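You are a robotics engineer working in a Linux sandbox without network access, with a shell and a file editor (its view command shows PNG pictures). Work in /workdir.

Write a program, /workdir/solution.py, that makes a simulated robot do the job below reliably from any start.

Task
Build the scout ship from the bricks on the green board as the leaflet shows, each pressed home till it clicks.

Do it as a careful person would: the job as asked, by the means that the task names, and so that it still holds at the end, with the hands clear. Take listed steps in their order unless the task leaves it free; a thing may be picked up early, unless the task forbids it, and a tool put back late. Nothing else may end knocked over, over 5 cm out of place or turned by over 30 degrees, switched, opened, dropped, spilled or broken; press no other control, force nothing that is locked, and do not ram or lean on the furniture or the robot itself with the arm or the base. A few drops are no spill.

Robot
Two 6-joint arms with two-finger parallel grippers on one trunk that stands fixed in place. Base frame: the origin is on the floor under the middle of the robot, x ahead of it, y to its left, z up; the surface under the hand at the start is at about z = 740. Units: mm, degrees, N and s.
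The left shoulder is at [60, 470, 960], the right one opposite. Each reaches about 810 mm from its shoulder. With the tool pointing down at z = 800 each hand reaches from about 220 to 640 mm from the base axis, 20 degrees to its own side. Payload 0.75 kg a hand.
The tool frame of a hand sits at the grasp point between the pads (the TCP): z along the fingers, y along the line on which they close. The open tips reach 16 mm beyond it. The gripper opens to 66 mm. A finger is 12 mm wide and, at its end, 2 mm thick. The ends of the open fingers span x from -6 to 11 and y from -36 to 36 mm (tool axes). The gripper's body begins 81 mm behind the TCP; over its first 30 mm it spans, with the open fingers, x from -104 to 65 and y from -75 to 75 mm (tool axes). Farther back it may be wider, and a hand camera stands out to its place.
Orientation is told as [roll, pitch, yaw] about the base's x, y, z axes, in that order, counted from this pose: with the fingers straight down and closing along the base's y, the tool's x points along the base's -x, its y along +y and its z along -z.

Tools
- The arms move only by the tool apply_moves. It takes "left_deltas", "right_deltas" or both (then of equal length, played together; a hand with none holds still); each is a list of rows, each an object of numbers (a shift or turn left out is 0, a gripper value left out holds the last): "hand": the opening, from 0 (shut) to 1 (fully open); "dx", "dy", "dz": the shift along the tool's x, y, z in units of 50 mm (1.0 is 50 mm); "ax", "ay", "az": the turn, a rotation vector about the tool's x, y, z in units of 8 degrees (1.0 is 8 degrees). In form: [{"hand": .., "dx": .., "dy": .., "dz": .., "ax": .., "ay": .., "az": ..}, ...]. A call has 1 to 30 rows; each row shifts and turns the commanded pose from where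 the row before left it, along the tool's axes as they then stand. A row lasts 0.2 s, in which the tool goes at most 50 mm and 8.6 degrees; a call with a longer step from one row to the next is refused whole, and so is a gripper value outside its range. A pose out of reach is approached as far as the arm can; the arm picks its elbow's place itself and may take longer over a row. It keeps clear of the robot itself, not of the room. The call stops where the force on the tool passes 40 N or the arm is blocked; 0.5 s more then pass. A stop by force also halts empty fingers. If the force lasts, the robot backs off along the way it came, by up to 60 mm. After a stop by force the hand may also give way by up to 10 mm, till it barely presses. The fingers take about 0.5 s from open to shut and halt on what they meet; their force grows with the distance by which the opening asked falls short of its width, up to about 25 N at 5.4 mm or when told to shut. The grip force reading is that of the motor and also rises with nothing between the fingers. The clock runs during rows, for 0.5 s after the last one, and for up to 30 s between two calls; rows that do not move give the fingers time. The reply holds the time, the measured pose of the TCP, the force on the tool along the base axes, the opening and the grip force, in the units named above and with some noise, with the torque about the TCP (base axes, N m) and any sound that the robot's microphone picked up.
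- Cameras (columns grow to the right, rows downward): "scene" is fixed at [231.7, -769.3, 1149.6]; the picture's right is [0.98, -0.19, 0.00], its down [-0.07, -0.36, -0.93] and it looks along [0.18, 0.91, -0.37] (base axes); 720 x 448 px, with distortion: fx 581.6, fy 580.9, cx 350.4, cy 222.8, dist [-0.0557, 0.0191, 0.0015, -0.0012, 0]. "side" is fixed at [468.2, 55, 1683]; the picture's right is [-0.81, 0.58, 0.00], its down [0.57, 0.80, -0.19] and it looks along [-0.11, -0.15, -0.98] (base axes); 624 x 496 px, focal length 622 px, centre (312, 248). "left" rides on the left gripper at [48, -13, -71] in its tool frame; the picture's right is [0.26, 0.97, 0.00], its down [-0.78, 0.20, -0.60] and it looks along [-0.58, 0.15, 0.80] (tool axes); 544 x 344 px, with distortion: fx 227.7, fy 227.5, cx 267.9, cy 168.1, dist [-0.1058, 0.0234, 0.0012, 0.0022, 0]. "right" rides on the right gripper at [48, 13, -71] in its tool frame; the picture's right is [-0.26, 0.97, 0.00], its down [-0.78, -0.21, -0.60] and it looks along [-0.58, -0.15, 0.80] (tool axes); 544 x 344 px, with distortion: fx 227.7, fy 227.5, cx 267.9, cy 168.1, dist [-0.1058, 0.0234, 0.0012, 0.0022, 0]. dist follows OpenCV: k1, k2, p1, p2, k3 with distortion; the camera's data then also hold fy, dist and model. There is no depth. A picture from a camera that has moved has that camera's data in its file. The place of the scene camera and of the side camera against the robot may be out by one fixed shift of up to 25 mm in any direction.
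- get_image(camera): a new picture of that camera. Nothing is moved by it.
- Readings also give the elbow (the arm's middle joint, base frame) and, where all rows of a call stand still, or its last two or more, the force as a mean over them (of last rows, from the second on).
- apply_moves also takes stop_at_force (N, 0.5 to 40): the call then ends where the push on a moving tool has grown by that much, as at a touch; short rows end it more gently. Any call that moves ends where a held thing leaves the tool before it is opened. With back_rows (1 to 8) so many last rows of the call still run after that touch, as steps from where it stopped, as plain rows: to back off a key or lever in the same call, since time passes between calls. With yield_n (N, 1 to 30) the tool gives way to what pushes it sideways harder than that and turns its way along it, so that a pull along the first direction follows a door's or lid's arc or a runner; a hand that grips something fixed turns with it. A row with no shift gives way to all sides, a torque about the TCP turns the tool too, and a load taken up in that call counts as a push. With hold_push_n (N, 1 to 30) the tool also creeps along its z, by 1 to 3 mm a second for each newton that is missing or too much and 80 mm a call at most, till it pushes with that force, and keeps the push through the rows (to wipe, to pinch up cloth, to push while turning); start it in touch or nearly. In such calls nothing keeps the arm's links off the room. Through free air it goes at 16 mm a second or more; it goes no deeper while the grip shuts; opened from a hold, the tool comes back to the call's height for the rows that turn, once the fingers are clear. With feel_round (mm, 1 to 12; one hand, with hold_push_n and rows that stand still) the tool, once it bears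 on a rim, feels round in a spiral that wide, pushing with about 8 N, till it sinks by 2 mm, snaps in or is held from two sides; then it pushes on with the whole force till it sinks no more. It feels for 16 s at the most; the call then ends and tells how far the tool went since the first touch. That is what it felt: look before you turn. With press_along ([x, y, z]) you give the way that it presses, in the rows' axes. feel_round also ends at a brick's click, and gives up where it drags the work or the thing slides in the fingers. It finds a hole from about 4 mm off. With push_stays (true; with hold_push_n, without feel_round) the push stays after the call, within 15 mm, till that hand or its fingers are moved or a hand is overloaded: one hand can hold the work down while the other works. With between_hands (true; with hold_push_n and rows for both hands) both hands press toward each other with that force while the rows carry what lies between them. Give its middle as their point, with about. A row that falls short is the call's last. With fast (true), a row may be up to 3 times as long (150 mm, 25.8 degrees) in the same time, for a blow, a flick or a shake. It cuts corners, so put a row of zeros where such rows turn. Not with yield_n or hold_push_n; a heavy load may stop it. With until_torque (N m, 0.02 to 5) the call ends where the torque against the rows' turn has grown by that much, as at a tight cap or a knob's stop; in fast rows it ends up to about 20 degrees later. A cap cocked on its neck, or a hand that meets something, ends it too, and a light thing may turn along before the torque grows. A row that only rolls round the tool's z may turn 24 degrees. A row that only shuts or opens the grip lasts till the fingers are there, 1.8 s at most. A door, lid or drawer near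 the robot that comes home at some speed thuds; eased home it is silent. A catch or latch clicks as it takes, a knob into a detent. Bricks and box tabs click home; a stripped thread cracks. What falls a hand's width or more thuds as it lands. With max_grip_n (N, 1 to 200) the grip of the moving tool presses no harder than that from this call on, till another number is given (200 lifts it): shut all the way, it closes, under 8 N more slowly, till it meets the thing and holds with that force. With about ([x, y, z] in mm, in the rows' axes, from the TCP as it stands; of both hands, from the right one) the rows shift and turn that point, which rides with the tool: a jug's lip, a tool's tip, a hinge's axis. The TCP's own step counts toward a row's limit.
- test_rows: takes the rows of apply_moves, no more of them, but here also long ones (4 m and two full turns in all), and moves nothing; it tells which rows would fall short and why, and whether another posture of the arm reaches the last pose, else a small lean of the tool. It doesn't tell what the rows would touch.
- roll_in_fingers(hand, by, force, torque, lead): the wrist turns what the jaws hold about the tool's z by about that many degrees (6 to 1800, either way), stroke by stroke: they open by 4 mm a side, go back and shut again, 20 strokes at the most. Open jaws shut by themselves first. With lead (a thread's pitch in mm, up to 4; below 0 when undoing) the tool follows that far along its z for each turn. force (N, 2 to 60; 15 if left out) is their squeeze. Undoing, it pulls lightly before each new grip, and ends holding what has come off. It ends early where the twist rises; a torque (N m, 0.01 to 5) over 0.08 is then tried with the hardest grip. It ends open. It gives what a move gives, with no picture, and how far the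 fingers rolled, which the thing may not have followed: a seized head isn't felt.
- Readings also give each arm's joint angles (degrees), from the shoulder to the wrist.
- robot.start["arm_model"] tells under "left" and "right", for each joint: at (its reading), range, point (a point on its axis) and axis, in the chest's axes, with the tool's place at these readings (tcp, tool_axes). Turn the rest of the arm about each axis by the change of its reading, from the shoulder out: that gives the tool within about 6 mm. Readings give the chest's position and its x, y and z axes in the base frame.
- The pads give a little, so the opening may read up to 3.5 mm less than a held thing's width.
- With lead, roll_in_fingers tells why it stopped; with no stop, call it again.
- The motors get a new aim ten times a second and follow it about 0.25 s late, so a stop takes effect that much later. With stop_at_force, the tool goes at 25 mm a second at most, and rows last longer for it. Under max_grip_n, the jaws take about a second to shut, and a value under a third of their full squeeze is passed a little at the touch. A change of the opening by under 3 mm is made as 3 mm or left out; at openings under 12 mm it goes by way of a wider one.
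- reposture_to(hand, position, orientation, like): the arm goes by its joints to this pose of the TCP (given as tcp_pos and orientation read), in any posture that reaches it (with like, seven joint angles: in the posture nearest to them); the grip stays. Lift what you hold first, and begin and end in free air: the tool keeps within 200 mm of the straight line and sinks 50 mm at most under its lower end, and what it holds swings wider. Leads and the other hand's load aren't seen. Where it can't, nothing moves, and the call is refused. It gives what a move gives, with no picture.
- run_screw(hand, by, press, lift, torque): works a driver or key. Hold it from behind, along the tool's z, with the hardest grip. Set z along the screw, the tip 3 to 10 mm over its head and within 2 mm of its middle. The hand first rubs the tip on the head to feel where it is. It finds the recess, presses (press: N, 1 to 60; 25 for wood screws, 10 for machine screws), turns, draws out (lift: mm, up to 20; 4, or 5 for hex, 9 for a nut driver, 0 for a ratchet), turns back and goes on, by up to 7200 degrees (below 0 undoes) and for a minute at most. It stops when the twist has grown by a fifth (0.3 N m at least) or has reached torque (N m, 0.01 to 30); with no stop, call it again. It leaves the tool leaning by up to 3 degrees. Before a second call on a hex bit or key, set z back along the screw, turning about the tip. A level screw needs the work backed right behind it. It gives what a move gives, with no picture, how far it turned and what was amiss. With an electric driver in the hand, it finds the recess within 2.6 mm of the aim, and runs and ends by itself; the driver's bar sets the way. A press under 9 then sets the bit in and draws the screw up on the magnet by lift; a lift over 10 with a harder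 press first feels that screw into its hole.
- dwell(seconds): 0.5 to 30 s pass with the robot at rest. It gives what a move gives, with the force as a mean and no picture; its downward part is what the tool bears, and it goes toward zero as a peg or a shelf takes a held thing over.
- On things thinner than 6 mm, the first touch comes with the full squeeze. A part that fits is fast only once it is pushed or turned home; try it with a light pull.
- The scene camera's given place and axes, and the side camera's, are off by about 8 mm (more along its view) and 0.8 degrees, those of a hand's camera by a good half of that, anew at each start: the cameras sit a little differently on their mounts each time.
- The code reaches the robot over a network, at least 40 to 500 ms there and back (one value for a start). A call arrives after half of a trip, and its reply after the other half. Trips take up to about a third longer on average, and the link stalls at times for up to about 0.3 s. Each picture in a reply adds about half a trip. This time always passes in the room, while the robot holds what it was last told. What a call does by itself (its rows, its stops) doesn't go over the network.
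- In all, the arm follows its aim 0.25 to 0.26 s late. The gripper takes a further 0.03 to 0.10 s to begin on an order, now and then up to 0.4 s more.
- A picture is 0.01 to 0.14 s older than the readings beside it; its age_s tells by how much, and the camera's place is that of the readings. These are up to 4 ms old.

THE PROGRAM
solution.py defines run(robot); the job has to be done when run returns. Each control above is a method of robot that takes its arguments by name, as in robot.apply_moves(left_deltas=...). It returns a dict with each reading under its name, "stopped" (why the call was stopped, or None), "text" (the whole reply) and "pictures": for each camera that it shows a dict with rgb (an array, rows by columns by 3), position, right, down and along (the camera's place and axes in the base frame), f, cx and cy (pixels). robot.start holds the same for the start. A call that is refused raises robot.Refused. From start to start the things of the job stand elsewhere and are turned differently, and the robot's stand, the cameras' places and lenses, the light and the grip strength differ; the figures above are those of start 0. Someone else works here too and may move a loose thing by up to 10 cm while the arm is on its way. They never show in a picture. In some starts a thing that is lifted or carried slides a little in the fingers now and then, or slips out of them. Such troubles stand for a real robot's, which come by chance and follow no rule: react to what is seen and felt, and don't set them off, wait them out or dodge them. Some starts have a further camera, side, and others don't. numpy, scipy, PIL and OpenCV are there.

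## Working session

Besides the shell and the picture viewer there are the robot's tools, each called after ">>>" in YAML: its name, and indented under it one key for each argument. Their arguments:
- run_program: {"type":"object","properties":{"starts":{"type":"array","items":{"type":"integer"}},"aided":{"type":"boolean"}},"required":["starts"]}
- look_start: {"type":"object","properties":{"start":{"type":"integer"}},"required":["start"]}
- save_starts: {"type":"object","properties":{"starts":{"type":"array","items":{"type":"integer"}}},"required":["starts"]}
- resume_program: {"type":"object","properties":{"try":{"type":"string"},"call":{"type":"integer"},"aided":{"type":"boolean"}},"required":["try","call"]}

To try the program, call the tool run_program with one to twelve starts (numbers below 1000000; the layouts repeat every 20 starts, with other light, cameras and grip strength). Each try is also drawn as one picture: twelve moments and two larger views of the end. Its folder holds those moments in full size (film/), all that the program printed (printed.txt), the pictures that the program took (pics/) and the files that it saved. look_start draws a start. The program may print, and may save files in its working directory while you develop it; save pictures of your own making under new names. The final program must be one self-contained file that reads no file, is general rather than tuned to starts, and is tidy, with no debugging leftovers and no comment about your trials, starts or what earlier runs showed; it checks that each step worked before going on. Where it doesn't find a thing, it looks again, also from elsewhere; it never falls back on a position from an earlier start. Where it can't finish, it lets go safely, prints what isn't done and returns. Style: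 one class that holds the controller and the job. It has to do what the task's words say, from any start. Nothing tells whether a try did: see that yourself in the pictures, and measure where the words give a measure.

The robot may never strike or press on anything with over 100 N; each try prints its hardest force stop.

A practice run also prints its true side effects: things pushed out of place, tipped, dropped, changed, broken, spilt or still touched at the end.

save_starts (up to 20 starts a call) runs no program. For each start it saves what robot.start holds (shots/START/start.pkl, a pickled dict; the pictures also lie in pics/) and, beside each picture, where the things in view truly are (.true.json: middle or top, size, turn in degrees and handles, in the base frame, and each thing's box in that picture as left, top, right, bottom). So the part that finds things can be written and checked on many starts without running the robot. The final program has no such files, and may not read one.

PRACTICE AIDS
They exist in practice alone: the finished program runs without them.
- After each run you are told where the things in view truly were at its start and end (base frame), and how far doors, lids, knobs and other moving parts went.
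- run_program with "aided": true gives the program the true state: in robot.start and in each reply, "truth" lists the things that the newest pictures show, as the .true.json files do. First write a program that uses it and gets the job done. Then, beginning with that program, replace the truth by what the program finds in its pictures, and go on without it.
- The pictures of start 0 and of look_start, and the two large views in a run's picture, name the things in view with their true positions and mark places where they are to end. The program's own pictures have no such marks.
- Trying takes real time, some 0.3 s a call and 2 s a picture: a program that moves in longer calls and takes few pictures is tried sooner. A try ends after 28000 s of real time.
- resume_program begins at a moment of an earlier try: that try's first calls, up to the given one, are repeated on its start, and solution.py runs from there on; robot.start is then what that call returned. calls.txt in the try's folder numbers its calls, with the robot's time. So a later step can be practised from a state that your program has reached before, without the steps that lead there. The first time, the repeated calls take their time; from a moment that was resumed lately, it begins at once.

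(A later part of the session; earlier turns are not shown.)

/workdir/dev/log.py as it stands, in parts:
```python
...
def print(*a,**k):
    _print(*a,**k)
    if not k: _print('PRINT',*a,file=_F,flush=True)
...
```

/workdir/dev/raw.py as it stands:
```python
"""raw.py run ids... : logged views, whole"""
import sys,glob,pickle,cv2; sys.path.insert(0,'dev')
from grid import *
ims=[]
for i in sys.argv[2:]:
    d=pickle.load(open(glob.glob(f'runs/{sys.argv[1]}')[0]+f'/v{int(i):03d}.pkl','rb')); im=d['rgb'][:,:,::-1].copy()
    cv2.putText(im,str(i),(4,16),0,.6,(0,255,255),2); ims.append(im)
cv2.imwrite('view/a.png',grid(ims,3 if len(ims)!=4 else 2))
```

View /workdir/view/a.png

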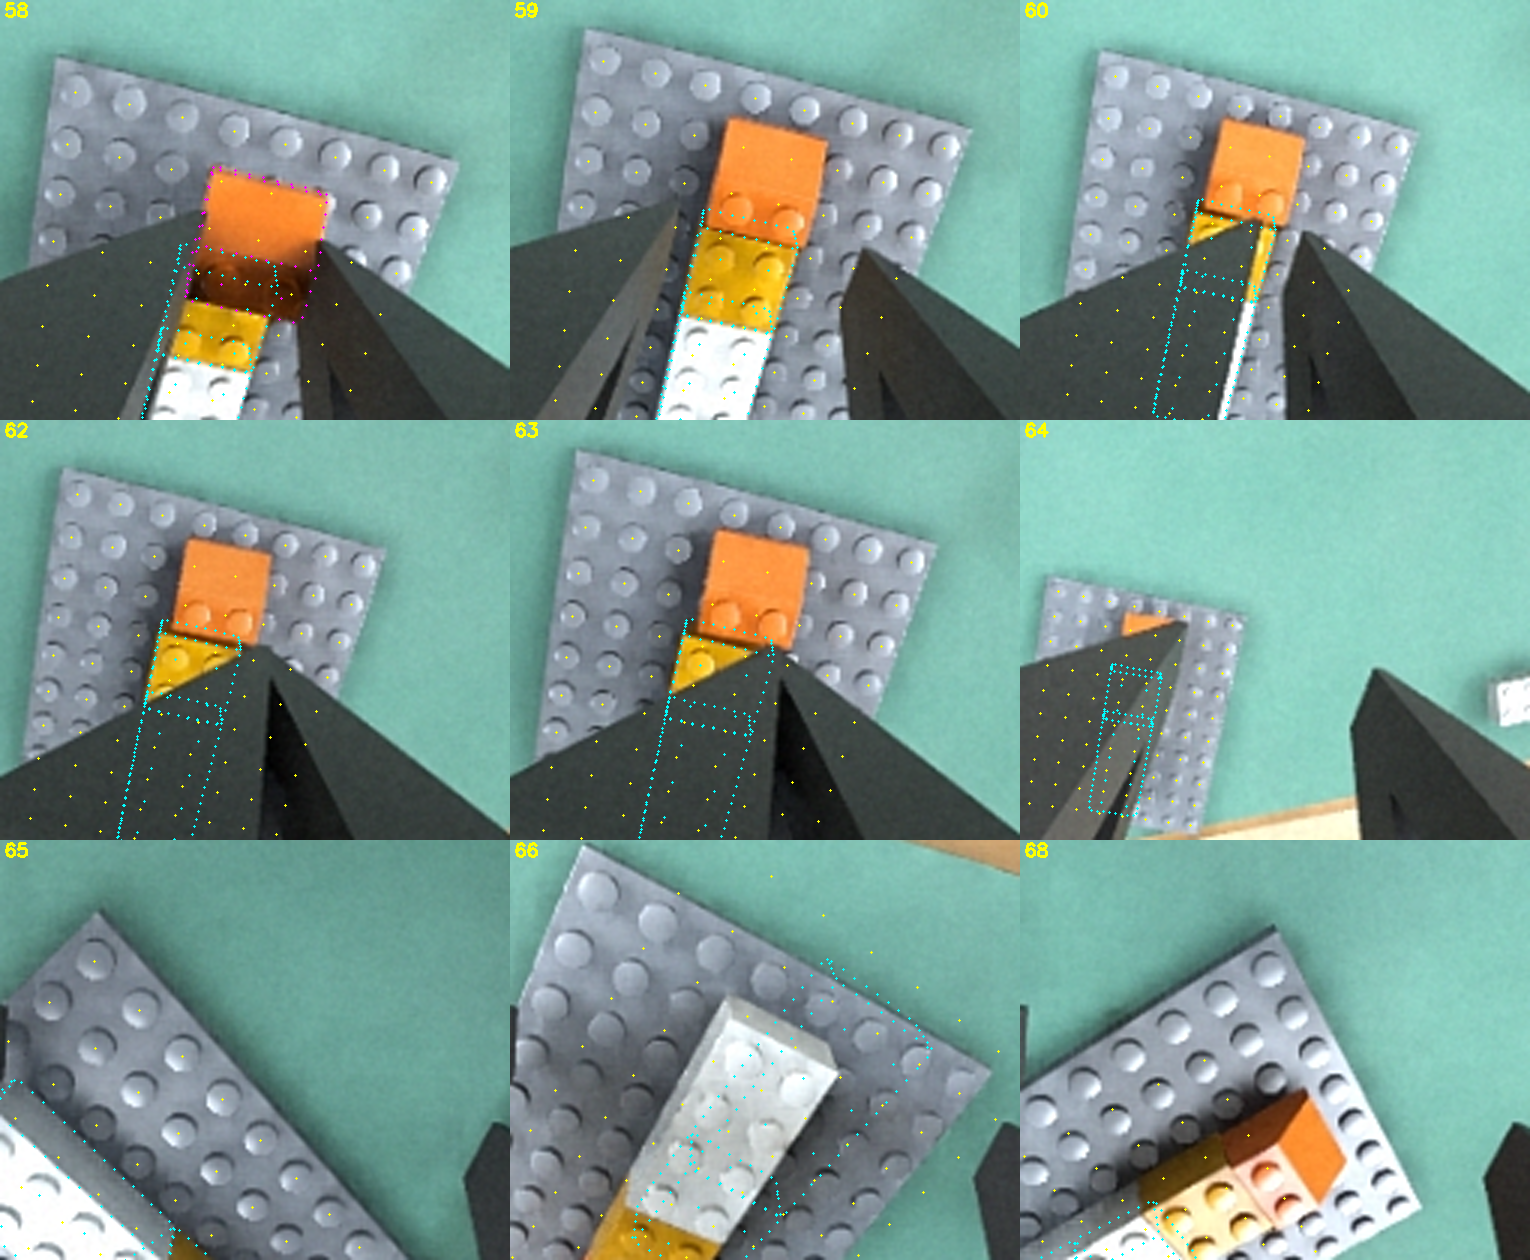

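```bash
cd /workdir; awk '/view 63 /{f=1} /view 64 /{f=0} f' runs/048_start122/o.txt | cut -c1-250; awk '$3>478 && $3<556' runs/048_start122/m.txt | awk '{printf "%s %s %s | aim", $1,$2,$3; for(i=4;i<=9;i++)printf " %.1f",$i; printf " | q"; for(i=10;i<=15;i++)printf " %.1f",$i; printf " | %s %s %s %s\n",$22,$23,$24,$25}' | grep -v "^D\|^C" | head -50
```

```text
  view 63 t=481 l {'b': (33, 33), 'p': (72, 72)} [484.63  -9.25 -89.75 427.84  26.51 -20.89] 9
      seen [-1.26 -3.68 24.85]
  showing 63 1.0
      t=483 [1.3  1.71 9.53] [1.1, -0.7, 1.0] 0.0
      t=484 [0.41 1.98 5.16] [1.3, -1.4, -0.1] 0.0
      t=485 [0.94 1.96 2.89] [-1.2, 1.2, 4.0] 0.0
      t=487 [1.03 2.02 2.68] [-1.3, 1.3, 14.3] 0.0
      t=488 [1.09 2.14 2.59] [2.3, -2.0, 22.2] 0.0
      t=489 [1.09 2.15 2.68] [-0.6, 1.1, 24.6] 0.0
      t=491 [1.12 2.17 2.59] [3.4, -3.3, 31.5] 0.0
      t=492 [1.08 2.28 2.58] [-0.5, -0.3, 32.5] 0.0
      t=493 [1.08 2.26 2.49] [2.9, -3.9, 39.1] 0.0
  pushed t=495 0.4 None clicks 2
    fingers 25 25.0 z 886.81
S l 478.3 | aim -52.6 61.1 52.9 7.6 65.4 149.4 | q -52.5 57.4 51.3 8.0 64.7 149.4 | 0.6 -0.4 35.7 3
S l 479.4 | aim -52.6 57.3 50.5 8.1 65.0 149.3 | q -52.6 57.8 50.4 8.1 65.5 149.4 | -5.4 6.7 5.9 2
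S l 480.9 | aim -52.9 52.8 51.0 8.0 67.8 149.3 | q -52.9 55.4 50.5 8.1 68.0 149.3 | 4.0 -4.5 -1.8 4
V l 480.9 | aim -52.9 52.8 51.0 8.0 67.8 149.3 | q -52.9 55.4 50.5 8.1 68.0 149.3 | 4.0 -4.5 -1.8 0
S l 483.2 | aim -52.0 55.5 52.7 8.0 64.5 150.1 | q -52.2 56.2 52.1 7.9 65.3 149.8 | 1.1 -0.7 1.0 4
S l 484.1 | aim -52.0 55.5 52.9 8.0 64.2 150.2 | q -52.2 56.2 53.0 7.9 64.2 150.0 | 1.3 -1.4 -0.1 1
S l 485.4 | aim -52.0 56.1 52.9 8.1 63.7 149.8 | q -52.2 56.3 53.2 8.0 63.6 149.9 | -1.2 1.2 4.0 3
S l 486.8 | aim -52.0 57.2 53.6 7.9 63.9 149.8 | q -52.2 56.3 53.2 8.0 63.7 149.7 | -1.3 1.3 14.3 3
S l 488.1 | aim -52.0 58.0 54.1 7.8 64.0 149.8 | q -52.2 56.3 53.2 8.0 63.6 149.8 | 2.3 -2.0 22.2 3
S l 489.4 | aim -52.0 58.5 54.4 7.8 64.0 149.8 | q -52.2 56.3 53.2 8.0 63.7 149.7 | -0.6 1.1 24.6 3
S l 490.7 | aim -52.0 58.9 54.7 7.7 64.1 149.8 | q -52.2 56.3 53.3 8.0 63.5 149.6 | 3.4 -3.3 31.5 3
S l 492.0 | aim -52.0 59.4 54.9 7.7 64.1 149.8 | q -52.2 56.3 53.3 8.1 63.5 149.5 | -0.5 -0.3 32.5 3
S l 493.3 | aim -52.0 59.8 55.2 7.6 64.2 149.8 | q -52.2 56.3 53.4 8.0 63.5 149.6 | 2.9 -3.9 39.1 3
S l 494.9 | aim -52.0 56.1 52.9 8.1 63.7 149.8 | q -52.2 53.5 52.3 8.5 62.9 149.7 | 0.4 -0.6 -1.1 2
S l 496.7 | aim -52.5 48.2 53.5 8.0 64.9 149.8 | q -52.6 45.0 53.3 8.5 62.9 149.7 | 4.0 -4.9 -1.0 4
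F l 497.8 | aim -52.5 48.2 53.5 8.0 64.9 149.8 | q -52.7 44.8 53.6 8.6 63.1 149.6 | 1.9 -2.9 -0.6 24.8
V l 497.8 | aim -52.5 48.2 53.5 8.0 64.9 149.8 | q -52.7 44.8 53.6 8.6 63.1 149.6 | 1.9 -2.9 -0.6 0
S l 504.1 | aim -52.4 56.1 51.5 7.5 65.7 149.7 | q -52.7 51.6 50.8 7.9 64.6 149.5 | -3.7 4.5 -0.1 24
S l 507.6 | aim -52.3 56.3 52.2 7.7 65.8 149.7 | q -52.6 51.8 51.1 8.1 64.9 149.6 | -2.1 1.9 0.7 13
S l 510.7 | aim -52.2 56.5 52.3 7.6 65.9 149.6 | q -52.5 51.6 51.4 8.1 64.7 149.6 | -0.6 0.2 0.4 12
S l 514.7 | aim -52.2 57.6 52.5 7.5 65.9 149.5 | q -52.5 53.0 51.5 8.0 64.9 149.5 | -3.1 3.3 0.2 16
S l 518.8 | aim -52.2 58.2 52.5 7.6 65.5 149.4 | q -52.5 53.5 51.6 8.2 64.4 149.4 | -0.7 0.4 0.6 17
S l 521.7 | aim -52.2 58.2 52.5 7.5 65.8 149.5 | q -52.5 53.2 51.8 8.1 64.6 149.4 | -0.3 -0.1 0.9 11
S l 525.8 | aim -52.2 58.8 52.1 7.5 65.5 149.6 | q -52.4 54.4 50.9 7.9 65.0 149.3 | -4.5 4.9 0.3 17
S l 528.5 | aim -52.3 58.8 52.0 7.6 64.8 149.7 | q -52.5 54.0 50.7 8.1 64.0 149.5 | 0.1 -0.6 1.5 10
S l 532.6 | aim -52.3 59.4 51.9 7.5 65.1 149.7 | q -52.5 54.9 50.5 8.0 64.6 149.4 | -2.5 4.2 0.9 17
S l 535.3 | aim -52.3 59.4 52.2 7.6 64.9 149.8 | q -52.6 54.5 50.8 8.1 64.2 149.3 | -0.1 -1.0 1.2 10
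S l 539.0 | aim -52.1 60.0 52.6 7.5 64.8 149.9 | q -52.5 55.5 50.8 7.9 64.6 149.8 | -0.8 1.0 1.7 15
S l 541.3 | aim -52.1 59.9 52.2 7.8 64.7 149.4 | q -52.3 55.3 51.1 8.2 63.6 149.5 | 1.0 -1.7 0.4 8
S l 544.6 | aim -52.2 60.6 52.3 7.6 65.1 149.4 | q -52.4 56.0 50.9 8.0 64.4 149.5 | -2.2 3.7 0.9 13
S l 545.5 | aim -52.3 57.3 51.6 7.8 65.1 149.6 | q -52.3 54.6 50.5 8.0 64.5 149.6 | -0.3 0.9 -2.4 1
F l 547.6 | aim -52.3 57.3 51.6 7.8 65.1 149.6 | q -52.3 54.4 50.5 8.1 64.6 149.6 | 0.4 0.4 -1.2 0
F l 548.5 | aim -52.3 57.3 51.6 7.8 65.1 149.6 | q -52.3 54.4 50.4 8.1 64.7 149.6 | -0.7 -0.5 -1.9 0
F l 549.6 | aim -52.3 57.3 51.6 7.8 65.1 149.6 | q -52.4 54.4 50.3 8.3 64.7 149.5 | 1.2 -1.1 -2.7 29.8
S l 550.8 | aim -52.3 55.7 51.0 8.1 65.4 149.6 | q -52.4 52.5 50.4 8.6 64.4 149.4 | 4.0 -4.3 -0.5 2
A l 551.8 | aim -52.3 53.8 51.2 8.4 65.1 149.5 | q -52.4 54.1 51.3 8.3 65.0 149.6 | 0.1 -1.1 1.6 0
S l 555.9 | aim -49.5 60.0 46.2 3.3 78.0 28.2 | q -49.7 60.3 47.2 3.4 77.4 28.5 | -3.5 3.8 0.4 16
V l 555.9 | aim -49.5 60.0 46.2 3.3 78.0 28.2 | q -49.7 60.3 47.2 3.4 77.4 28.5 | -3.5 3.8 0.4 0
```

```bash
cd /workdir; python3 - <<'E'
import glob,numpy as np
allm=[]
for r in sorted(glob.glob('runs/04[678]_*')):
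    prev=None
    for l in open(r+'/m.txt'):
        w=l.split(); v=np.array(w[2:24],float)
        if w[0]=='D':
            miss=v[7:13]-v[13:19]; allm.append(np.abs(miss))
            if np.abs(miss).max()>1.8: print(r,w[1],v[0],miss.round(1),w[-1])
        if w[0]=='S':
            if prev is not None and prev[21]>25 and v[8]-prev[8]<-1.2 and w[-1]=='2': print('  RISE',r,v[0],prev[19:22],(v[7:13]-prev[7:13]).round(1))
            prev=v
allm=np.array(allm); print(len(allm),np.percentile(allm,[50,99,99.9],axis=0).round(2))
E
```

```text
runs/046_start63 l 38.5 [-0.3 -0.2  2.   0.1 -0.8  0. ] 40.0
runs/046_start63 r 58.8 [ 0.3 -0.4  1.8 -0.3 -0.4 -0.1] 40.0
runs/046_start63 r 809.8 [-0.6 -1.9 -0.2  0.3  0.4 -0.4] 40.0
runs/046_start75 l 486.9 [-0.2 -1.8  0.5 -0.1 -0.2 -0.3] 40.0
  RISE runs/046_start79 320.6 [ 2.6  2.2 38.3] [-0.  -3.8 -2.1  0.   0.2 -0.1]
runs/046_start79 r 323.8 [-0.2 -6.6 -0.   0.1 -1.4 -0.1] 8
runs/046_start79 r 332.0 [ 0.1 -5.7 -1.4 -0.  -0.6  0.1] 5
runs/046_start79 r 335.9 [ 0.1 -5.2 -1.5 -0.  -0.1 -0.2] 5
runs/046_start79 r 339.7 [ 0.1 -5.2 -1.7 -0.1 -0.1 -0.1] 5
runs/046_start79 r 344.5 [ 0.1 -4.9 -1.1 -0.1 -0.6  0.3] 4
runs/046_start79 r 349.9 [-0.  -4.1 -1.7  0.   0.7  0. ] 3
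runs/046_start79 r 353.4 [-0.  -4.2 -1.8  0.  -0.1 -0.1] 4
runs/046_start79 r 358.3 [-0.1 -3.9 -1.5 -0.   0.1 -0.1] 3
runs/046_start79 r 361.9 [-0.  -3.9 -1.3 -0.1  0.2 -0. ] 4
runs/046_start79 r 366.6 [-0.  -3.6 -0.9 -0.  -0.2  0. ] 3
runs/046_start79 r 369.8 [-0.1 -3.2 -1.   0.   0.6 -0. ] 4
runs/046_start79 r 373.7 [-0.  -2.8 -1.1 -0.1  0.   0.3] 3
runs/046_start79 r 376.4 [-0.  -3.1 -0.3  0.1 -0.3 -0.1] 4
runs/046_start79 r 379.9 [-0.  -2.6 -0.4 -0.   0.6  0. ] 3
runs/046_start79 r 391.1 [-0.   1.9  2.1  0.1  0.8  0.1] 40.0
runs/046_start79 r 393.5 [-0.1  1.8  3.4  0.  -0.5  0.2] 40.0
runs/046_start79 r 398.8 [0.1 1.8 1.9 0.1 0.7 0.3] 40.0
runs/047_start115 l 961.5 [ 0.1 -0.4  1.9  0.1 -0.9 -0. ] 40.0
runs/047_start115 r 1030.8 [-0.1 -0.9  2.3 -0.  -1.   0.1] 40.0
runs/047_start81 r 147.3 [-0.2 -0.6  1.8  0.3 -0.8  0.1] 40.0
runs/047_start82 r 404.2 [-0.1 -2.   0.  -0.1  0.6 -0. ] 40.0
runs/047_start82 r 479.4 [ 0.1 -0.6  2.2 -0.3 -0.9  0.1] 40.0
runs/047_start82 r 916.0 [ 0.3 -2.1  1.  -0.  -0.4  0.3] 40.0
runs/047_start82 r 975.0 [ 0.3 -2.1  1.2  0.1 -0.4  0.9] 40.0
runs/047_start82 r 1107.2 [ 0.1  2.5 -3.  -0.1  1.7 -0.2] 40.0
runs/047_start82 l 1464.8 [ 0.3 -1.8  0.4 -0.2  0.1 -0.1] 40.0
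runs/047_start85 l 281.6 [-0.2 -0.5  2.1 -0.2 -0.7 -0.2] 40.0
runs/047_start89 r 43.7 [ 0.  -0.2  2.  -0.1 -0.9 -0.4] 40.0
runs/047_start92 l 21.6 [ 0.2 -0.9  2.6  0.1 -1.4  0.1] 40.0
runs/047_start92 l 128.6 [-0.2 -0.3  2.   0.1 -1.1 -0.1] 40.0
runs/047_start98 l 463.8 [ 0.1 -1.2  2.1 -0.  -1.5  0.1] 5
  RISE runs/048_start122 494.9 [ 2.9 -3.9 39.1] [-0.  -2.7 -1.1  0.4 -0.6  0. ]
runs/048_start122 l 496.7 [-0.1 -5.5 -0.2  0.  -1.8  0. ] 8
runs/048_start122 l 504.1 [-0.2 -4.9 -1.2 -0.1 -0.7 -0. ] 5
runs/048_start122 l 507.6 [-0.1 -4.6 -0.9  0.1 -0.4  0.1] 5
runs/048_start122 l 510.7 [ 0.  -4.8 -0.5  0.1 -0.6  0.1] 5
runs/048_start122 l 514.7 [ 0.  -4.3 -0.2 -0.   0.2  0. ] 4
runs/048_start122 l 518.8 [ 0.  -4.3  0.2  0.1 -0.1 -0.1] 3
runs/048_start122 l 521.7 [ 0.  -4.3  0.2  0.  -0.  -0. ] 4
runs/048_start122 l 525.8 [ 0.1 -3.6 -0.4 -0.1  0.6 -0.2] 3
runs/048_start122 l 528.5 [ 0.  -3.7 -0.8  0.1 -0.6  0.1] 4
runs/048_start122 l 532.6 [-0.  -3.2 -0.8 -0.   0.4 -0.1] 3
runs/048_start122 l 535.3 [-0.1 -3.4 -0.6  0.  -0.2 -0.2] 4
runs/048_start122 l 539.0 [-0.  -2.8 -0.4 -0.2  0.4  0.3] 3
runs/048_start122 l 541.3 [ 0.1 -2.8 -0.3  0.2 -0.7  0. ] 4
runs/048_start122 l 544.6 [ 0.1 -2.6 -0.2 -0.1  0.4  0. ] 3
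runs/048_start122 l 555.9 [ 0.1  2.6  1.5 -0.2  0.3  0.3] 40.0
runs/048_start122 l 559.4 [-0.   2.2  1.2 -0.1  0.2 -0. ] 40.0
runs/048_start122 r 1497.8 [ 0.5 -1.   3.3 -0.2 -1.4  0.4] 40.0
runs/048_start123 r 13.5 [-0.1 -0.9  2.3 -0.2 -1.   0.3] 40.0
runs/048_start124 l 204.7 [-0.2 -0.8  1.9 -0.  -0.8 -0.1] 40.0
runs/048_start125 l 38.7 [-0.2 -1.8  0.   0.2 -0.1 -0.5] 40.0
runs/048_start125 r 42.4 [ 0.3 -0.3  2.4 -0.1 -0.9  0.1] 40.0
runs/048_start125 l 392.5 [ 0.   0.4 -1.9  0.1  1.6  0. ] 4
  RISE runs/048_start128 109.0 [ 3.7  3.7 39. ] [-0.1 -3.2 -1.9 -0.2 -0.  -0. ]
runs/048_start128 r 111.8 [-0.  -5.2 -1.1  0.1 -1.1  0.1] 8
runs/048_start128 r 117.9 [ 0.4 -4.7 -1.6 -0.  -0.3  0. ] 5
runs/048_start128 r 121.0 [-0.1 -4.5 -1.5  0.1 -0.1  0. ] 5
runs/048_start128 r 123.8 [-0.3 -4.4 -1.4  0.  -0.1 -0.2] 5
runs/048_start128 r 127.6 [ 0.  -4.2 -0.8 -0.2 -0.8  0.3] 4
runs/048_start128 r 131.7 [ 0.1 -4.  -0.8  0.1 -0.   0. ] 3
runs/048_start128 r 134.6 [ 0.1 -3.8 -0.8 -0.   0.1  0.1] 4
runs/048_start128 r 138.2 [ 0.1 -3.8 -0.3  0.3 -0.8 -0. ] 3
runs/048_start128 r 140.9 [-0.  -3.5  0.   0.1 -0.  -0.3] 4
runs/048_start128 r 144.2 [-0.  -3.4  0.2 -0.2  0.2 -0. ] 3
runs/048_start128 r 146.5 [-0.  -3.2 -0.5  0.3  0.1  0.1] 4
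runs/048_start128 r 149.7 [-0.  -3.1 -0.2  0.1 -0.1  0. ] 3
runs/048_start128 r 152.0 [-0.  -2.9  0.1 -0.2  0.3  0.1] 4
runs/048_start128 r 154.7 [-0.  -2.6  0.1 -0.  -0.1  0.1] 3
runs/048_start128 r 166.6 [-0.1  2.2  1.   0.1  0.2  0.2] 40.0
8282 [[0.06 0.16 0.21 0.1  0.19 0.14]
 [0.51 1.61 1.34 0.49 0.82 0.68]
 [0.74 4.8  2.09 0.79 1.14 1.01]]
```

```bash
cd /workdir; awk '/view 86 /{f=1} f' runs/048_start122/o.txt | grep -v "^      t=\|SNAP\|^  held\|fingers\|seen\|showing" | cut -c1-120 | sed -n '18,110p'
```

```text
    close goal z 758.69
  view 92 t=816 l {'b': (14, 22), 'p': (28, 63)} [484.78  -9.58 -89.81 445.42  26.43 -16.69] 13
  grip 92 30 [5.81 0.42 0.01] 15.0
  lifted False
LET_GO t=821
PRESS t=823
  view 93 t=823 l {'b': (25, 25), 'p': (70, 70)} [484.83  -9.57 -89.82 447.52  27.36 -16.03] 8
    t=838 ['stopped in row 3 (left hand): the force on the tool passed its limit at 50 N (the readings are from after th
  pushed t=838 inf [ 0.71 -0.49  3.25] clicks 2
  view 94 t=840 l {'b': (39, 39), 'p': (69, 69)} [484.84  -9.63 -89.81 447.31  27.18 -15.95] 8
    t=857 ['stopped in row 3 (left hand): the force on the tool passed its limit at 42 N (the readings are from after th
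  pushed t=857 inf [0.5  0.51 1.87] clicks 2
  view 95 t=859 l {'b': (34, 34), 'p': (67, 67)} [484.84  -9.63 -89.81 447.68  27.31 -16.01] 8
    t=872 ['stopped in row 3 (left hand): the force on the tool passed its limit at 41 N (the readings are from after th
  pushed t=872 inf [-0.07 -4.81  2.97] clicks 2
  view 96 t=875 l {'b': (35, 35), 'p': (66, 66)} [484.85  -9.63 -89.81 447.64  27.22 -16.02] 8
    t=889 ['stopped in row 2 (left hand): the force on the tool passed its limit at 42 N (the readings are from after th
  pushed t=889 inf [ 0.5  -3.72  3.18] clicks 2
  view 97 t=891 l {'b': (34, 34), 'p': (68, 68)} [484.87  -9.64 -89.81 448.14  26.98 -16.02] 8
    t=906 ['stopped in row 3 (left hand): the force on the tool passed its limit at 43 N (the readings are from after th
  pushed t=906 inf [1.69 3.5  3.56] clicks 2
  view 98 t=910 l {'b': (40, 40), 'p': (72, 72)} [484.91  -9.66 -89.81 447.79  27.09 -16.02] 8
    close goal z 758.69
  view 99 t=936 l {'b': (13, 21), 'p': (30, 63)} [484.82  -9.62 -89.8  447.35  27.21 -16.01] 9
  grip 99 29 [ 3.25  1.43 -0.4 ] 15.0
  lifted False
LET_GO t=940
PRESS t=943
  view 100 t=943 l {'b': (22, 22), 'p': (72, 72)} [484.87  -9.61 -89.81 448.66  27.39 -15.72] 8
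    t=957 ['stopped in row 3 (left hand): the force on the tool passed its limit at 42 N (the readings are from after th
  pushed t=957 inf [ 1.24 -1.21  2.92] clicks 2
  view 101 t=959 l {'b': (38, 38), 'p': (68, 68)} [484.9   -9.63 -89.8  448.27  27.45 -15.56] 8
    t=977 ['stopped in row 3 (left hand): the force on the tool passed its limit at 40 N (the readings are from after th
  pushed t=977 inf [0.44 3.55 2.27] clicks 2
  view 102 t=979 l {'b': (33, 33), 'p': (66, 66)} [484.9   -9.64 -89.8  448.26  27.51 -15.68] 8
    t=994 ['stopped in row 3 (left hand): the force on the tool passed its limit at 42 N (the readings are from after th
  pushed t=994 inf [ 1.21 -4.58  2.35] clicks 2
  view 103 t=996 l {'b': (34, 34), 'p': (67, 67)} [484.9   -9.62 -89.81 447.98  27.49 -15.65] 8
    t=1011 ['stopped in row 3 (left hand): the force on the tool passed its limit at 42 N (the readings are from after t
  pushed t=1011 inf [ 0.5  -2.53  1.76] clicks 2
  view 104 t=1013 l {'b': (34, 34), 'p': (61, 68)} [484.91  -9.64 -89.8  448.07  27.37 -15.57] 8
    t=1028 ['stopped in row 3 (left hand): the force on the tool passed its limit at 45 N (the readings are from after t
  pushed t=1028 inf [1.25 1.91 0.44] clicks 2
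  view 105 t=1032 l {'b': (37, 37), 'p': (69, 77)} [484.97  -9.64 -89.81 448.18  27.55 -15.57] 8
    close goal z 758.69
  view 106 t=1045 l {'b': (12, 21)} [484.97  -9.65 -89.81 448.18  27.55 -15.57] 11
  grip 106 27 [8.27 0.49 0.13] 14.8
  lifted False
LET_GO t=1050
PRESS t=1053
  view 107 t=1053 l {'b': (22, 22), 'p': (63, 71)} [484.99  -9.65 -89.81 449.09  26.   -15.55] 8
    t=1068 ['stopped in row 3 (left hand): the force on the tool passed its limit at 41 N (the readings are from after t
  pushed t=1068 inf [ 0.98 -1.22  0.24] clicks 2
  view 108 t=1071 l {'b': (33, 33), 'p': (61, 69)} [485.    -9.63 -89.81 449.3   25.62 -15.5 ] 9
    t=1086 ['stopped in row 1 (left hand): the force on the tool passed its limit at 41 N (the readings are from after t
  pushed t=1086 inf [ 0.92  4.18 -1.1 ] clicks 2
  view 109 t=1088 l {'b': (33, 33), 'p': (59, 67)} [485.01  -9.64 -89.81 450.58  25.8  -16.05] 9
  pushed t=1098 3.87 [ 0.43 -2.01 -0.05] clicks 2
  view 110 t=1100 l {'b': (19, 19), 'p': (61, 69)} [485.03  -9.65 -89.8  450.71  25.73 -16.15] 9
  pushed t=1111 3.54 [ 0.01 -1.83 -0.4 ] clicks 2
  view 111 t=1113 l {'b': (14, 19), 'p': (63, 71)} [485.02  -9.66 -89.8  450.95  25.07 -16.22] 9
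    t=1128 ['stopped in row 3 (left hand): the force on the tool passed its limit at 41 N (the readings are from after t
  pushed t=1128 inf [-0.79  2.16 -0.43] clicks 2
  view 112 t=1132 l {'b': (35, 35), 'p': (68, 76)} [485.04  -9.67 -89.8  450.53  25.54 -16.18] 9
    close goal z 758.69
  view 113 t=1146 l {'b': (16, 20)} [485.03  -9.68 -89.8  450.53  25.55 -16.18] 11
  grip 113 30 [ 8.    1.72 -0.51] 14.8
  lifted False
LET_GO t=1151
PRINT orange brick: it sticks to its seat but doesn't click
RECOVER t=1153
  view 114 t=1157 l {'b': (102, 102), 'p': (95, 103)} [484.93  -9.78 -89.82 450.17  25.34 -16.19] 8
  view 115 t=1161 l {'b': (94, 94), 'p': (121, 129)} [485.05  -9.91 -89.79 450.28  24.86 -16.18] 8
  fit orange [480.72  16.62 757.56] (22, True, 0, -16, 'slope', 999)
TAKE t=1161 orange left cost 27 open 30 tooltilt 22 q [-53.  55.  58.  20.  49. -42.] want [ -7.66   0.   -21.56   0.   
  view 116 t=1165 l {'b': (36, 36), 'p': (77, 85)} [485.03  -9.77 -89.78 450.26  24.77 -16.19] 8
    close goal z 759.05
  view 117 t=1181 l {'b': (40, 40)} [485.03  -9.75 -89.78 450.25  24.75 -16.19] 9
  grip 117 20 [-0.46 -0.12  0.  ] 14.8
  lifted False
LET_GO t=1186
PRINT orange brick: the orange brick sticks to the plate
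RECOVER t=1188
LOCATE_PLATE t=1190
  view 118 t=1197 r {'b': (140, 140)} [484.95  -9.7  -89.77 450.18  24.77 -16.19] 8
  view 119 t=1201 r {'b': (133, 133)} [484.94  -9.52 -89.78 450.18  24.87 -16.19] 8
  view 120 t=1204 r {'b': (78, 78), 'p': (115, 124)} [484.96  -9.49 -89.77 450.8   24.36 -15.97] 8
  view 121 t=1213 l {'b': (95, 95), 'p': (118, 129)} [484.71  -9.56 -89.77 450.54  25.11 -15.89] 8
  view 122 t=1217 l {'b': (95, 95), 'p': (80, 89)} [484.91  -9.63 -89.8  450.89  24.78 -15.97] 8
  fit orange [481.67  16.74 757.52] (54, True, 0, -17, 'slope', 999)
TAKE t=1217 orange left cost 27 open 30 tooltilt 22 q [-53.  55.  58.  20.  49. -42.] want [ -7.66   0.   -21.56   0.   
  view 123 t=1223 l {'b': (35, 35), 'p': (73, 82)} [484.96  -9.55 -89.79 450.92  24.61 -15.97] 8
    close goal z 759.01
```

```bash
cd /workdir; awk '/===== white/{f=1} f' runs/048_start128/o.txt | grep -v "^      t=\|SNAP\|^  held\|fingers\|seen\|showing" | cut -c1-130 | head -130
```

```text
===== white [-16.   0.   0.] t=61
  view 14 t=63 r {'b': (87, 87), 'p': (26, 26)} [ 384.71 -108.01  -89.86  335.42 -108.56  -88.59] 9
  view 15 t=67 r {'b': (115, 119), 'p': (136, 136)} [ 384.44 -108.12  -89.9   335.15 -108.89  -88.73] 9
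  fit white [ 397.71 -224.96  752.99] (132, True, 0, -95, '2x4', 132)
  fit red [ 417.56 -185.85  752.93] (82, True, 0, 180, 'slope', 999)
TAKE t=67 white right cost 0 open 30 tooltilt 0 q [ 36.  31. 106.  -2.  44. 127.] want [ -5.35   0.   -20.6    0.     0.     0.  ]
  view 16 t=78 r {'b': (39, 39), 'p': (13, 13)} [ 384.36 -108.12  -89.91  335.07 -108.84  -88.76] 9
    close goal z 752.75
  view 17 t=86 r {'b': (40, 40), 'p': (21, 21)} [ 384.4  -108.07  -89.91  335.2  -108.75  -88.67] 8
  grip 17 29 [ 0.27 -0.71  0.27] 14.7
  lifted True
HOVER t=86
  view 18 t=88 r {'b': (49, 49), 'p': (86, 86)} [ 384.36 -108.03  -89.91  334.97 -107.51  -88.66] 8
  grip 18 26 [ 0.11 -0.16  0.35] 14.7
  view 19 t=90 r {'b': (44, 44), 'p': (80, 80)} [ 384.33 -107.98  -89.9   334.84 -107.45  -88.7 ] 8
  grip 19 33 [ 0.28 -0.81  0.06] 14.7
LAND t=92
  landed [-0.26  0.23  1.7 ] inhand [ 0.37 -0.99] [-1.1, -3.4, 7.5]
  slid t=93 [0 0] [-0.26  0.23  1.7 ] [-1.1, -3.4, 7.5]
  pushed t=109 3.43 None clicks 0
LET_GO t=109
  view 20 t=113 r {'b': (84, 84), 'p': (64, 108)} [ 384.42 -108.01  -89.9   350.92  -91.06  -89.33] 9
    close goal z 757.5
RECOVER t=160
  view 21 t=163 r {'b': (93, 104), 'p': (59, 115)} [ 384.37 -107.98  -89.94  350.62  -90.35  -89.56] 9
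  view 22 t=167 r {'b': (119, 119)} [ 384.36 -107.99  -89.94  350.64  -90.36  -89.56] 9
  fit white [351.17 -71.53 760.76] (22, True, 90, -90, '2x4', 999)
  fit blue [386.49 -44.16 754.57] (56, False, 9, -33, 'slope', 999)
TAKE t=167 white right cost 26 open 46 tooltilt 44 q [ 71.  40. 102. -70.  45. 120.] want [ -1.1    0.   -17.83  35.97 -35.97 -84.
  view 23 t=175 r {'b': (53, 59)} [ 384.15 -108.15  -89.93  350.48  -90.53  -89.55] 9
PRINT white brick: the white brick isn't where it was
RECOVER t=175
LOCATE_PLATE t=178
  view 24 t=180 r {'b': (114, 115)} [ 384.34 -108.16  -89.91  350.65  -90.48  -89.52] 9
  view 25 t=184 r {'b': (131, 131)} [ 384.45 -108.08  -89.9   350.76  -90.43  -89.51] 9
  view 26 t=186 r {'b': (94, 94), 'p': (74, 136)} [ 384.47 -108.03  -89.89  350.57  -87.39  -89.26] 9
  view 27 t=188 r {'b': (80, 80), 'p': (71, 136)} [ 384.53 -108.03  -89.89  350.73  -87.49  -89.33] 9
  view 28 t=191 r {'b': (51, 51)} [ 384.53 -108.03  -89.88  350.73  -87.48  -89.33] 9
  fit white [349.59 -71.85 761.44] (102, False, 11, 90, '2x4', 999)
TAKE t=191 white right cost 10 open 46 tooltilt 2 q [54. 41. 84. -1. 55. 48.] want [ -3.69   0.   -19.22  -8.13  -8.13  89.73]
  view 29 t=201 r {'b': (37, 39), 'p': (59, 105)} [ 384.65 -107.99  -89.88  350.79  -87.43  -89.51] 9
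    close goal z 760.22
  view 30 t=211 r {'p': (38, 82)} [ 384.61 -107.97  -89.89  351.58  -87.43  -89.55] 10
  grip 30 48 [ 1.37  0.45 -0.  ] 30.7
  lifted True
SET_DOWN t=211
  view 31 t=214 r {'b': (52, 52)} [ 384.45 -107.92  -89.92  351.5   -87.38  -89.58] 11
  grip 31 45 [ 1.35  0.49 -0.  ] 30.7
  view 32 t=216 r {'b': (35, 49), 'p': (0, 0)} [ 384.11 -108.23  -89.96  351.17  -87.53  -89.63] 12
  grip 32 42 [ 1.41  0.4  -0.  ] 30.7
  view 33 t=218 r {'b': (72, 72)} [ 384.04 -108.27  -89.94  351.16  -87.56  -89.63] 12
  grip 33 43 [ 1.41  0.36 -0.  ] 30.7
LET_GO t=222
  view 34 t=227 r {'b': (47, 47)} [ 384.06 -108.25  -89.94  351.17  -87.56  -89.62] 12
  view 35 t=230 r {'b': (85, 85)} [ 384.06 -108.25  -89.94  351.17  -87.56  -89.62] 11
  fit white [ 423.53 -132.64  762.87] (33, False, 9, 50, '2x4', 999)
  fit white [ 434.73 -153.98  752.81] (42, True, 0, 30, '2x4', 88)
TAKE t=230 white right cost 9 open 46 tooltilt 2 q [44. 43. 79. -3. 60. 79.] want [ -5.27   0.   -19.25   6.73   6.73  89.82]
  view 36 t=240 r {'b': (58, 58)} [ 384.03 -108.27  -89.95  351.15  -87.56  -89.63] 11
    close goal z 761.24
  view 37 t=250 r {'b': (75, 75)} [ 384.02 -108.29  -89.95  351.14  -87.57  -89.63] 11
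  grip 37 35 [ 0.91  0.4  -0.  ] 30.7
  lifted True
SET_DOWN t=250
  view 38 t=252 r {'b': (56, 59)} [ 384.06 -108.28  -89.94  351.13  -87.62  -89.62] 11
  grip 38 36 [ 0.9   0.47 -0.  ] 30.7
LET_GO t=256
  view 39 t=259 r {'b': (80, 80)} [ 384.01 -108.29  -89.95  351.11  -87.63  -89.63] 12
  view 40 t=263 r {'b': (120, 120)} [ 383.96 -108.23  -89.95  351.07  -87.64  -89.63] 12
  fit white [ 343.6  -181.4   752.75] (25, True, 0, -110, '2x4', 999)
TAKE t=263 white right cost 0 open 30 tooltilt 0 q [ 46.  30. 109.  -2.  42. 152.] want [ -5.35   0.   -20.6    0.     0.     0.  
  view 41 t=271 r {'b': (40, 40)} [ 383.91 -108.21  -89.96  351.04  -87.63  -89.64] 12
    close goal z 752.55
  view 42 t=286 r {'b': (35, 41)} [ 383.95 -108.17  -89.96  351.05  -87.62  -89.64] 11
  grip 42 28 [-0.33 -3.71 -0.2 ] 15.0
  lifted True
HOVER t=286
RECOVER t=286
SET_DOWN t=288
  view 43 t=290 r {'b': (37, 37)} [ 383.93 -108.2   -89.96  351.05  -87.62  -89.64] 12
  grip 43 32 [-0.34 -3.72  0.11] 15.0
LET_GO t=294
  view 44 t=298 r {'b': (73, 74)} [ 383.97 -108.18  -89.97  351.05  -87.61  -89.64] 13
  view 45 t=301 r {'b': (89, 89)} [ 383.98 -108.15  -89.96  351.05  -87.62  -89.64] 13
  fit white [ 342.28 -181.98  752.81] (56, True, 0, 95, '2x4', 999)
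TAKE t=301 white right cost 0 open 30 tooltilt 0 q [ 47.  30. 107.  -2.  43. -53.] want [ -5.35   0.   -20.6    0.     0.     0.  
  view 46 t=307 r {'b': (55, 58)} [ 383.99 -108.16  -89.96  351.05  -87.62  -89.64] 12
    close goal z 752.55
  view 47 t=316 r {'b': (54, 54)} [ 384.02 -108.15  -89.96  351.05  -87.61  -89.64] 11
  grip 47 29 [ 2.69 -3.51  0.13] 15.0
  lifted True
HOVER t=316
RECOVER t=316
SET_DOWN t=319
  view 48 t=320 r {'b': (50, 50)} [ 383.98 -108.15  -89.96  351.05  -87.61  -89.64] 11
  grip 48 30 [ 2.66 -3.56  0.54] 15.0
LET_GO t=324
  view 49 t=328 r {'b': (117, 117)} [ 384.05 -108.04  -89.95  351.05  -87.64  -89.63] 12
  view 50 t=331 r {'b': (49, 49)} [ 384.04 -108.02  -89.95  351.05  -87.63  -89.63] 12
  fit white [ 342.4  -179.62  752.77] (56, True, 0, -81, '2x4', 999)
TAKE t=331 white right cost 0 open 30 tooltilt 0 q [ 46.  30. 108.  -2.  43. 123.] want [ -5.35   0.   -20.6    0.     0.     0.  
  view 51 t=342 r {'b': (37, 38), 'p': (0, 0)} [ 383.96 -108.03  -89.96  351.02  -87.64  -89.64] 12
    close goal z 752.58
RECOVER t=350
  view 52 t=354 r {'b': (72, 72)} [ 383.96 -108.04  -89.96  351.02  -87.64  -89.64] 11
  view 53 t=358 r {'b': (95, 95)} [ 383.92 -108.03  -89.95  351.01  -87.64  -89.64] 11
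  fit white [ 341.28 -179.59  752.87] (38, True, 0, -87, '2x4', 999)
TAKE t=358 white right cost 0 open 30 tooltilt 0 q [ 46.  30. 108.  -2.  43. 129.] want [ -5.35   0.   -20.6    0.     0.     0.  
  view 54 t=364 r {'b': (37, 39), 'p': (0, 4)} [ 383.87 -108.02  -89.96  350.99  -87.63  -89.64] 11
    close goal z 752.72
  view 55 t=373 r {'b': (44, 44)} [ 383.92 -108.    -89.96  351.01  -87.63  -89.64] 10
  grip 55 32 [ 1.5  -3.33 -0.05] 14.7
  lifted True
HOVER t=373
RECOVER t=373
SET_DOWN t=376
  view 56 t=377 r {'b': (40, 41)} [ 383.92 -107.98  -89.95  351.02  -87.61  -89.64] 10
  grip 56 31 [ 1.5  -3.35 -0.05] 14.7
LET_GO t=380
  view 57 t=384 r {'b': (75, 75)} [ 383.89 -107.97  -89.95  351.02  -87.61  -89.64] 11
  view 58 t=388 r {'b': (94, 94)} [ 383.87 -107.93  -89.95  351.01  -87.62  -89.64] 11
  fit white [ 344.16 -180.37  756.93] (24, False, 25, -105, '2x4', 999)
TAKE t=388 white right cost 8 open 46 tooltilt 8 q [  49.   33.  101.   -7.   53. -118.] want [ -2.62   0.   -18.89 -18.64 -18.64 
  view 59 t=396 r {'b': (34, 34)} [ 383.87 -107.93  -89.95  351.01  -87.62  -89.64] 11
    close goal z 755.12
  view 60 t=406 r {'b': (35, 35)} [ 383.9  -107.9   -89.95  351.01  -87.61  -89.64] 11
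  grip 60 25 [-0.2  -0.48 -0.  ] 31.4
  lifted True
SET_DOWN t=406
  view 61 t=407 r {'b': (54, 54), 'p': (0, 0)} [ 383.89 -107.93  -89.95  351.01  -87.61  -89.64] 11
```

```bash
cd /workdir; awk '/LAND t=92/{f=1} /view 21 /{f=0} f' runs/048_start128/o.txt | cut -c1-130; python3 dev/raw.py 048_start128 19 20 21 22 26 27 30 31 34; grep -n "def plate_shift" -A26 src/c_belief.py; grep -n "def absorb" -A34 src/c_belief.py
```

```text
LAND t=92
      t=93 [-0.18  0.23  1.52  0.29  0.11  0.09] [-1.1, -3.4, 7.5] 14.7
  landed [-0.26  0.23  1.7 ] inhand [ 0.37 -0.99] [-1.1, -3.4, 7.5]
  slid t=93 [0 0] [-0.26  0.23  1.7 ] [-1.1, -3.4, 7.5]
      t=95 [-0.35  0.29  1.55  0.08  0.29  0.09] [-1.5, -2.2, 17.3] 14.7
      t=96 [-0.48  0.31  1.47  0.08  0.39  0.08] [-1.6, -2.1, 22.7] 14.7
      t=97 [-0.48  0.31  1.47  0.08  0.39  0.08] [-2.6, -4.7, 25.1] 14.7
      t=98 [-0.58  0.31  1.47  0.08  0.39  0.08] [-0.4, -2.8, 26.4] 14.7
      t=100 [-0.47  0.35  1.26  0.18  0.4  -0.02] [1.3, 0.9, 27.2] 14.7
      t=101 [-0.27  0.22  0.37  0.08  0.39 -0.02] [1.1, 0.7, 30.4] 14.7
      t=102 [-0.27  0.23  0.17  0.08  0.39 -0.02] [2.2, 1.3, 30.2] 14.7
      t=104 [-0.29  0.28 -0.52  0.18  0.49 -0.03] [1.3, 0.5, 32.8] 14.7
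      t=105 [-0.19  0.29 -0.72  0.17  0.49 -0.13] [2.2, 3.9, 33.8] 14.7
      t=106 [-0.06  0.28 -1.24  0.18  0.39 -0.13] [3.2, 4.4, 36.6] 14.7
      t=107 [-0.29  0.3  -1.72  0.18  0.49 -0.13] [3.7, 3.7, 39.0] 14.7
  pushed t=109 3.43 None clicks 0
LET_GO t=109
    fingers 25 24.6 z 790.5
    fingers 25 24.6 z 867.18
  view 20 t=113 r {'b': (84, 84), 'p': (64, 108)} [ 384.42 -108.01  -89.9   350.92  -91.06  -89.33] 9
      seen None
    close goal z 757.5
    fingers 0 0.0 z 791.21
    fingers 0 0.0 z 791.51
    fingers 30 30.1 z 792.24
PRINT white brick: the fingers didn't close squarely on the white brick
RECOVER t=160
69:def plate_shift(belief, view, ship):
70-    """The small shift and turn by which a picture shows the plate to have been nudged."""
71-    to_camera, plate = inverse(camera_pose(belief, view)), slab_pose(belief.mean, "plate")
72-    eye = inverse(to_camera @ plate)[:3, 3]
73-    marks = [(plate_edges(eye), view.hidden)] + ([(ship_edges(ship, eye), view.handful)] if ship else [])
74-    shifts = np.vstack([ground_grid((0, 0), (half, half), cell, 0.).reshape(-1, 3)
75-                        for half, cell in ((4, .5), (15, 1))])
76-    options = []
77-    for angle in np.arange(-9, 9.1, 1.5):
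78-        seen = to_camera @ plate @ frame(about_z(angle))
79-        score = sum(edge_support(view, seen, edges, shifts @ to_camera[:3, :3].T, hidden) for edges, hidden in marks)
80-        score -= .5 * np.log1p(np.square(shifts).sum(1) + angle ** 2)
81-        options.append((score.max(), *shifts[score.argmax(), :2], angle))
82-    return np.array(max(options)[1:])
83-
84-
85-def absorb(belief, view, names, reaches, ship):
86-    """Corrects the belief by the edges of the named slabs and the ship; returns how well each slab fits."""
87-    def seen(mean, name):
88-        return inverse(camera_pose(belief, view, mean)) @ slab_pose(mean, name)
89-
90-    mean, sureness = belief.mean.copy(), np.linalg.inv(belief.spread)
91-    lever, fits = {}, {}
92-    for name in names:
93-        lever[name] = np.zeros((6, 48))
94-        for i in np.r_[PART[view.hand], PART[name]]:
95-            lever[name][:, i] = step_between(seen(mean, name), seen(mean + .01 * np.eye(48)[i], name)) / .01
85:def absorb(belief, view, names, reaches, ship):
86-    """Corrects the belief by the edges of the named slabs and the ship; returns how well each slab fits."""
87-    def seen(mean, name):
88-        return inverse(camera_pose(belief, view, mean)) @ slab_pose(mean, name)
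89-
90-    mean, sureness = belief.mean.copy(), np.linalg.inv(belief.spread)
91-    lever, fits = {}, {}
92-    for name in names:
93-        lever[name] = np.zeros((6, 48))
94-        for i in np.r_[PART[view.hand], PART[name]]:
95-            lever[name][:, i] = step_between(seen(mean, name), seen(mean + .01 * np.eye(48)[i], name)) / .01
96-    for reach in reaches:
97-        matrix, vector = sureness.copy(), sureness @ (belief.mean - mean)
98-        for name in names:
99-            pose = seen(mean, name)
100-            eye = inverse(pose)[:3, 3]
101-            if name == "board":
102-                edges, image = slab_edges(MAT_HALF, (0, 0), eye, 5, 2.), view.green
103-            else:
104-                edges, image = plate_edges(eye), view.grey
105-            fits[name] = edge_terms(view, image, pose, edges, reach, .07, view.hidden)
106-            terms = [fits[name]]
107-            if name == "plate" and ship and reach <= 3:
108-                terms.append(edge_terms(view, view.tones, pose, ship_edges(ship, eye), reach, 10, view.handful))
109-            matrix += lever[name].T @ sum(t.matrix for t in terms) @ lever[name]
110-            vector += lever[name].T @ sum(t.vector for t in terms)
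111-        mean += np.linalg.solve(matrix, vector)
112-    belief.mean, belief.spread = mean, np.linalg.inv(matrix)
113-    return fits
114-
115-
116-def map_ground(view, board, plate):
117-    """Adds where a picture shows the mat and the plate, how bright the plate is and how warm the table's colour."""
118-    view.on_mat, view.on_plate, on_table = np.zeros((3, *view.bright.shape), np.float32)
119-    paint_slab(view.on_plate, view, inverse(view.pose) @ plate, PLATE_HALF + 3)
```

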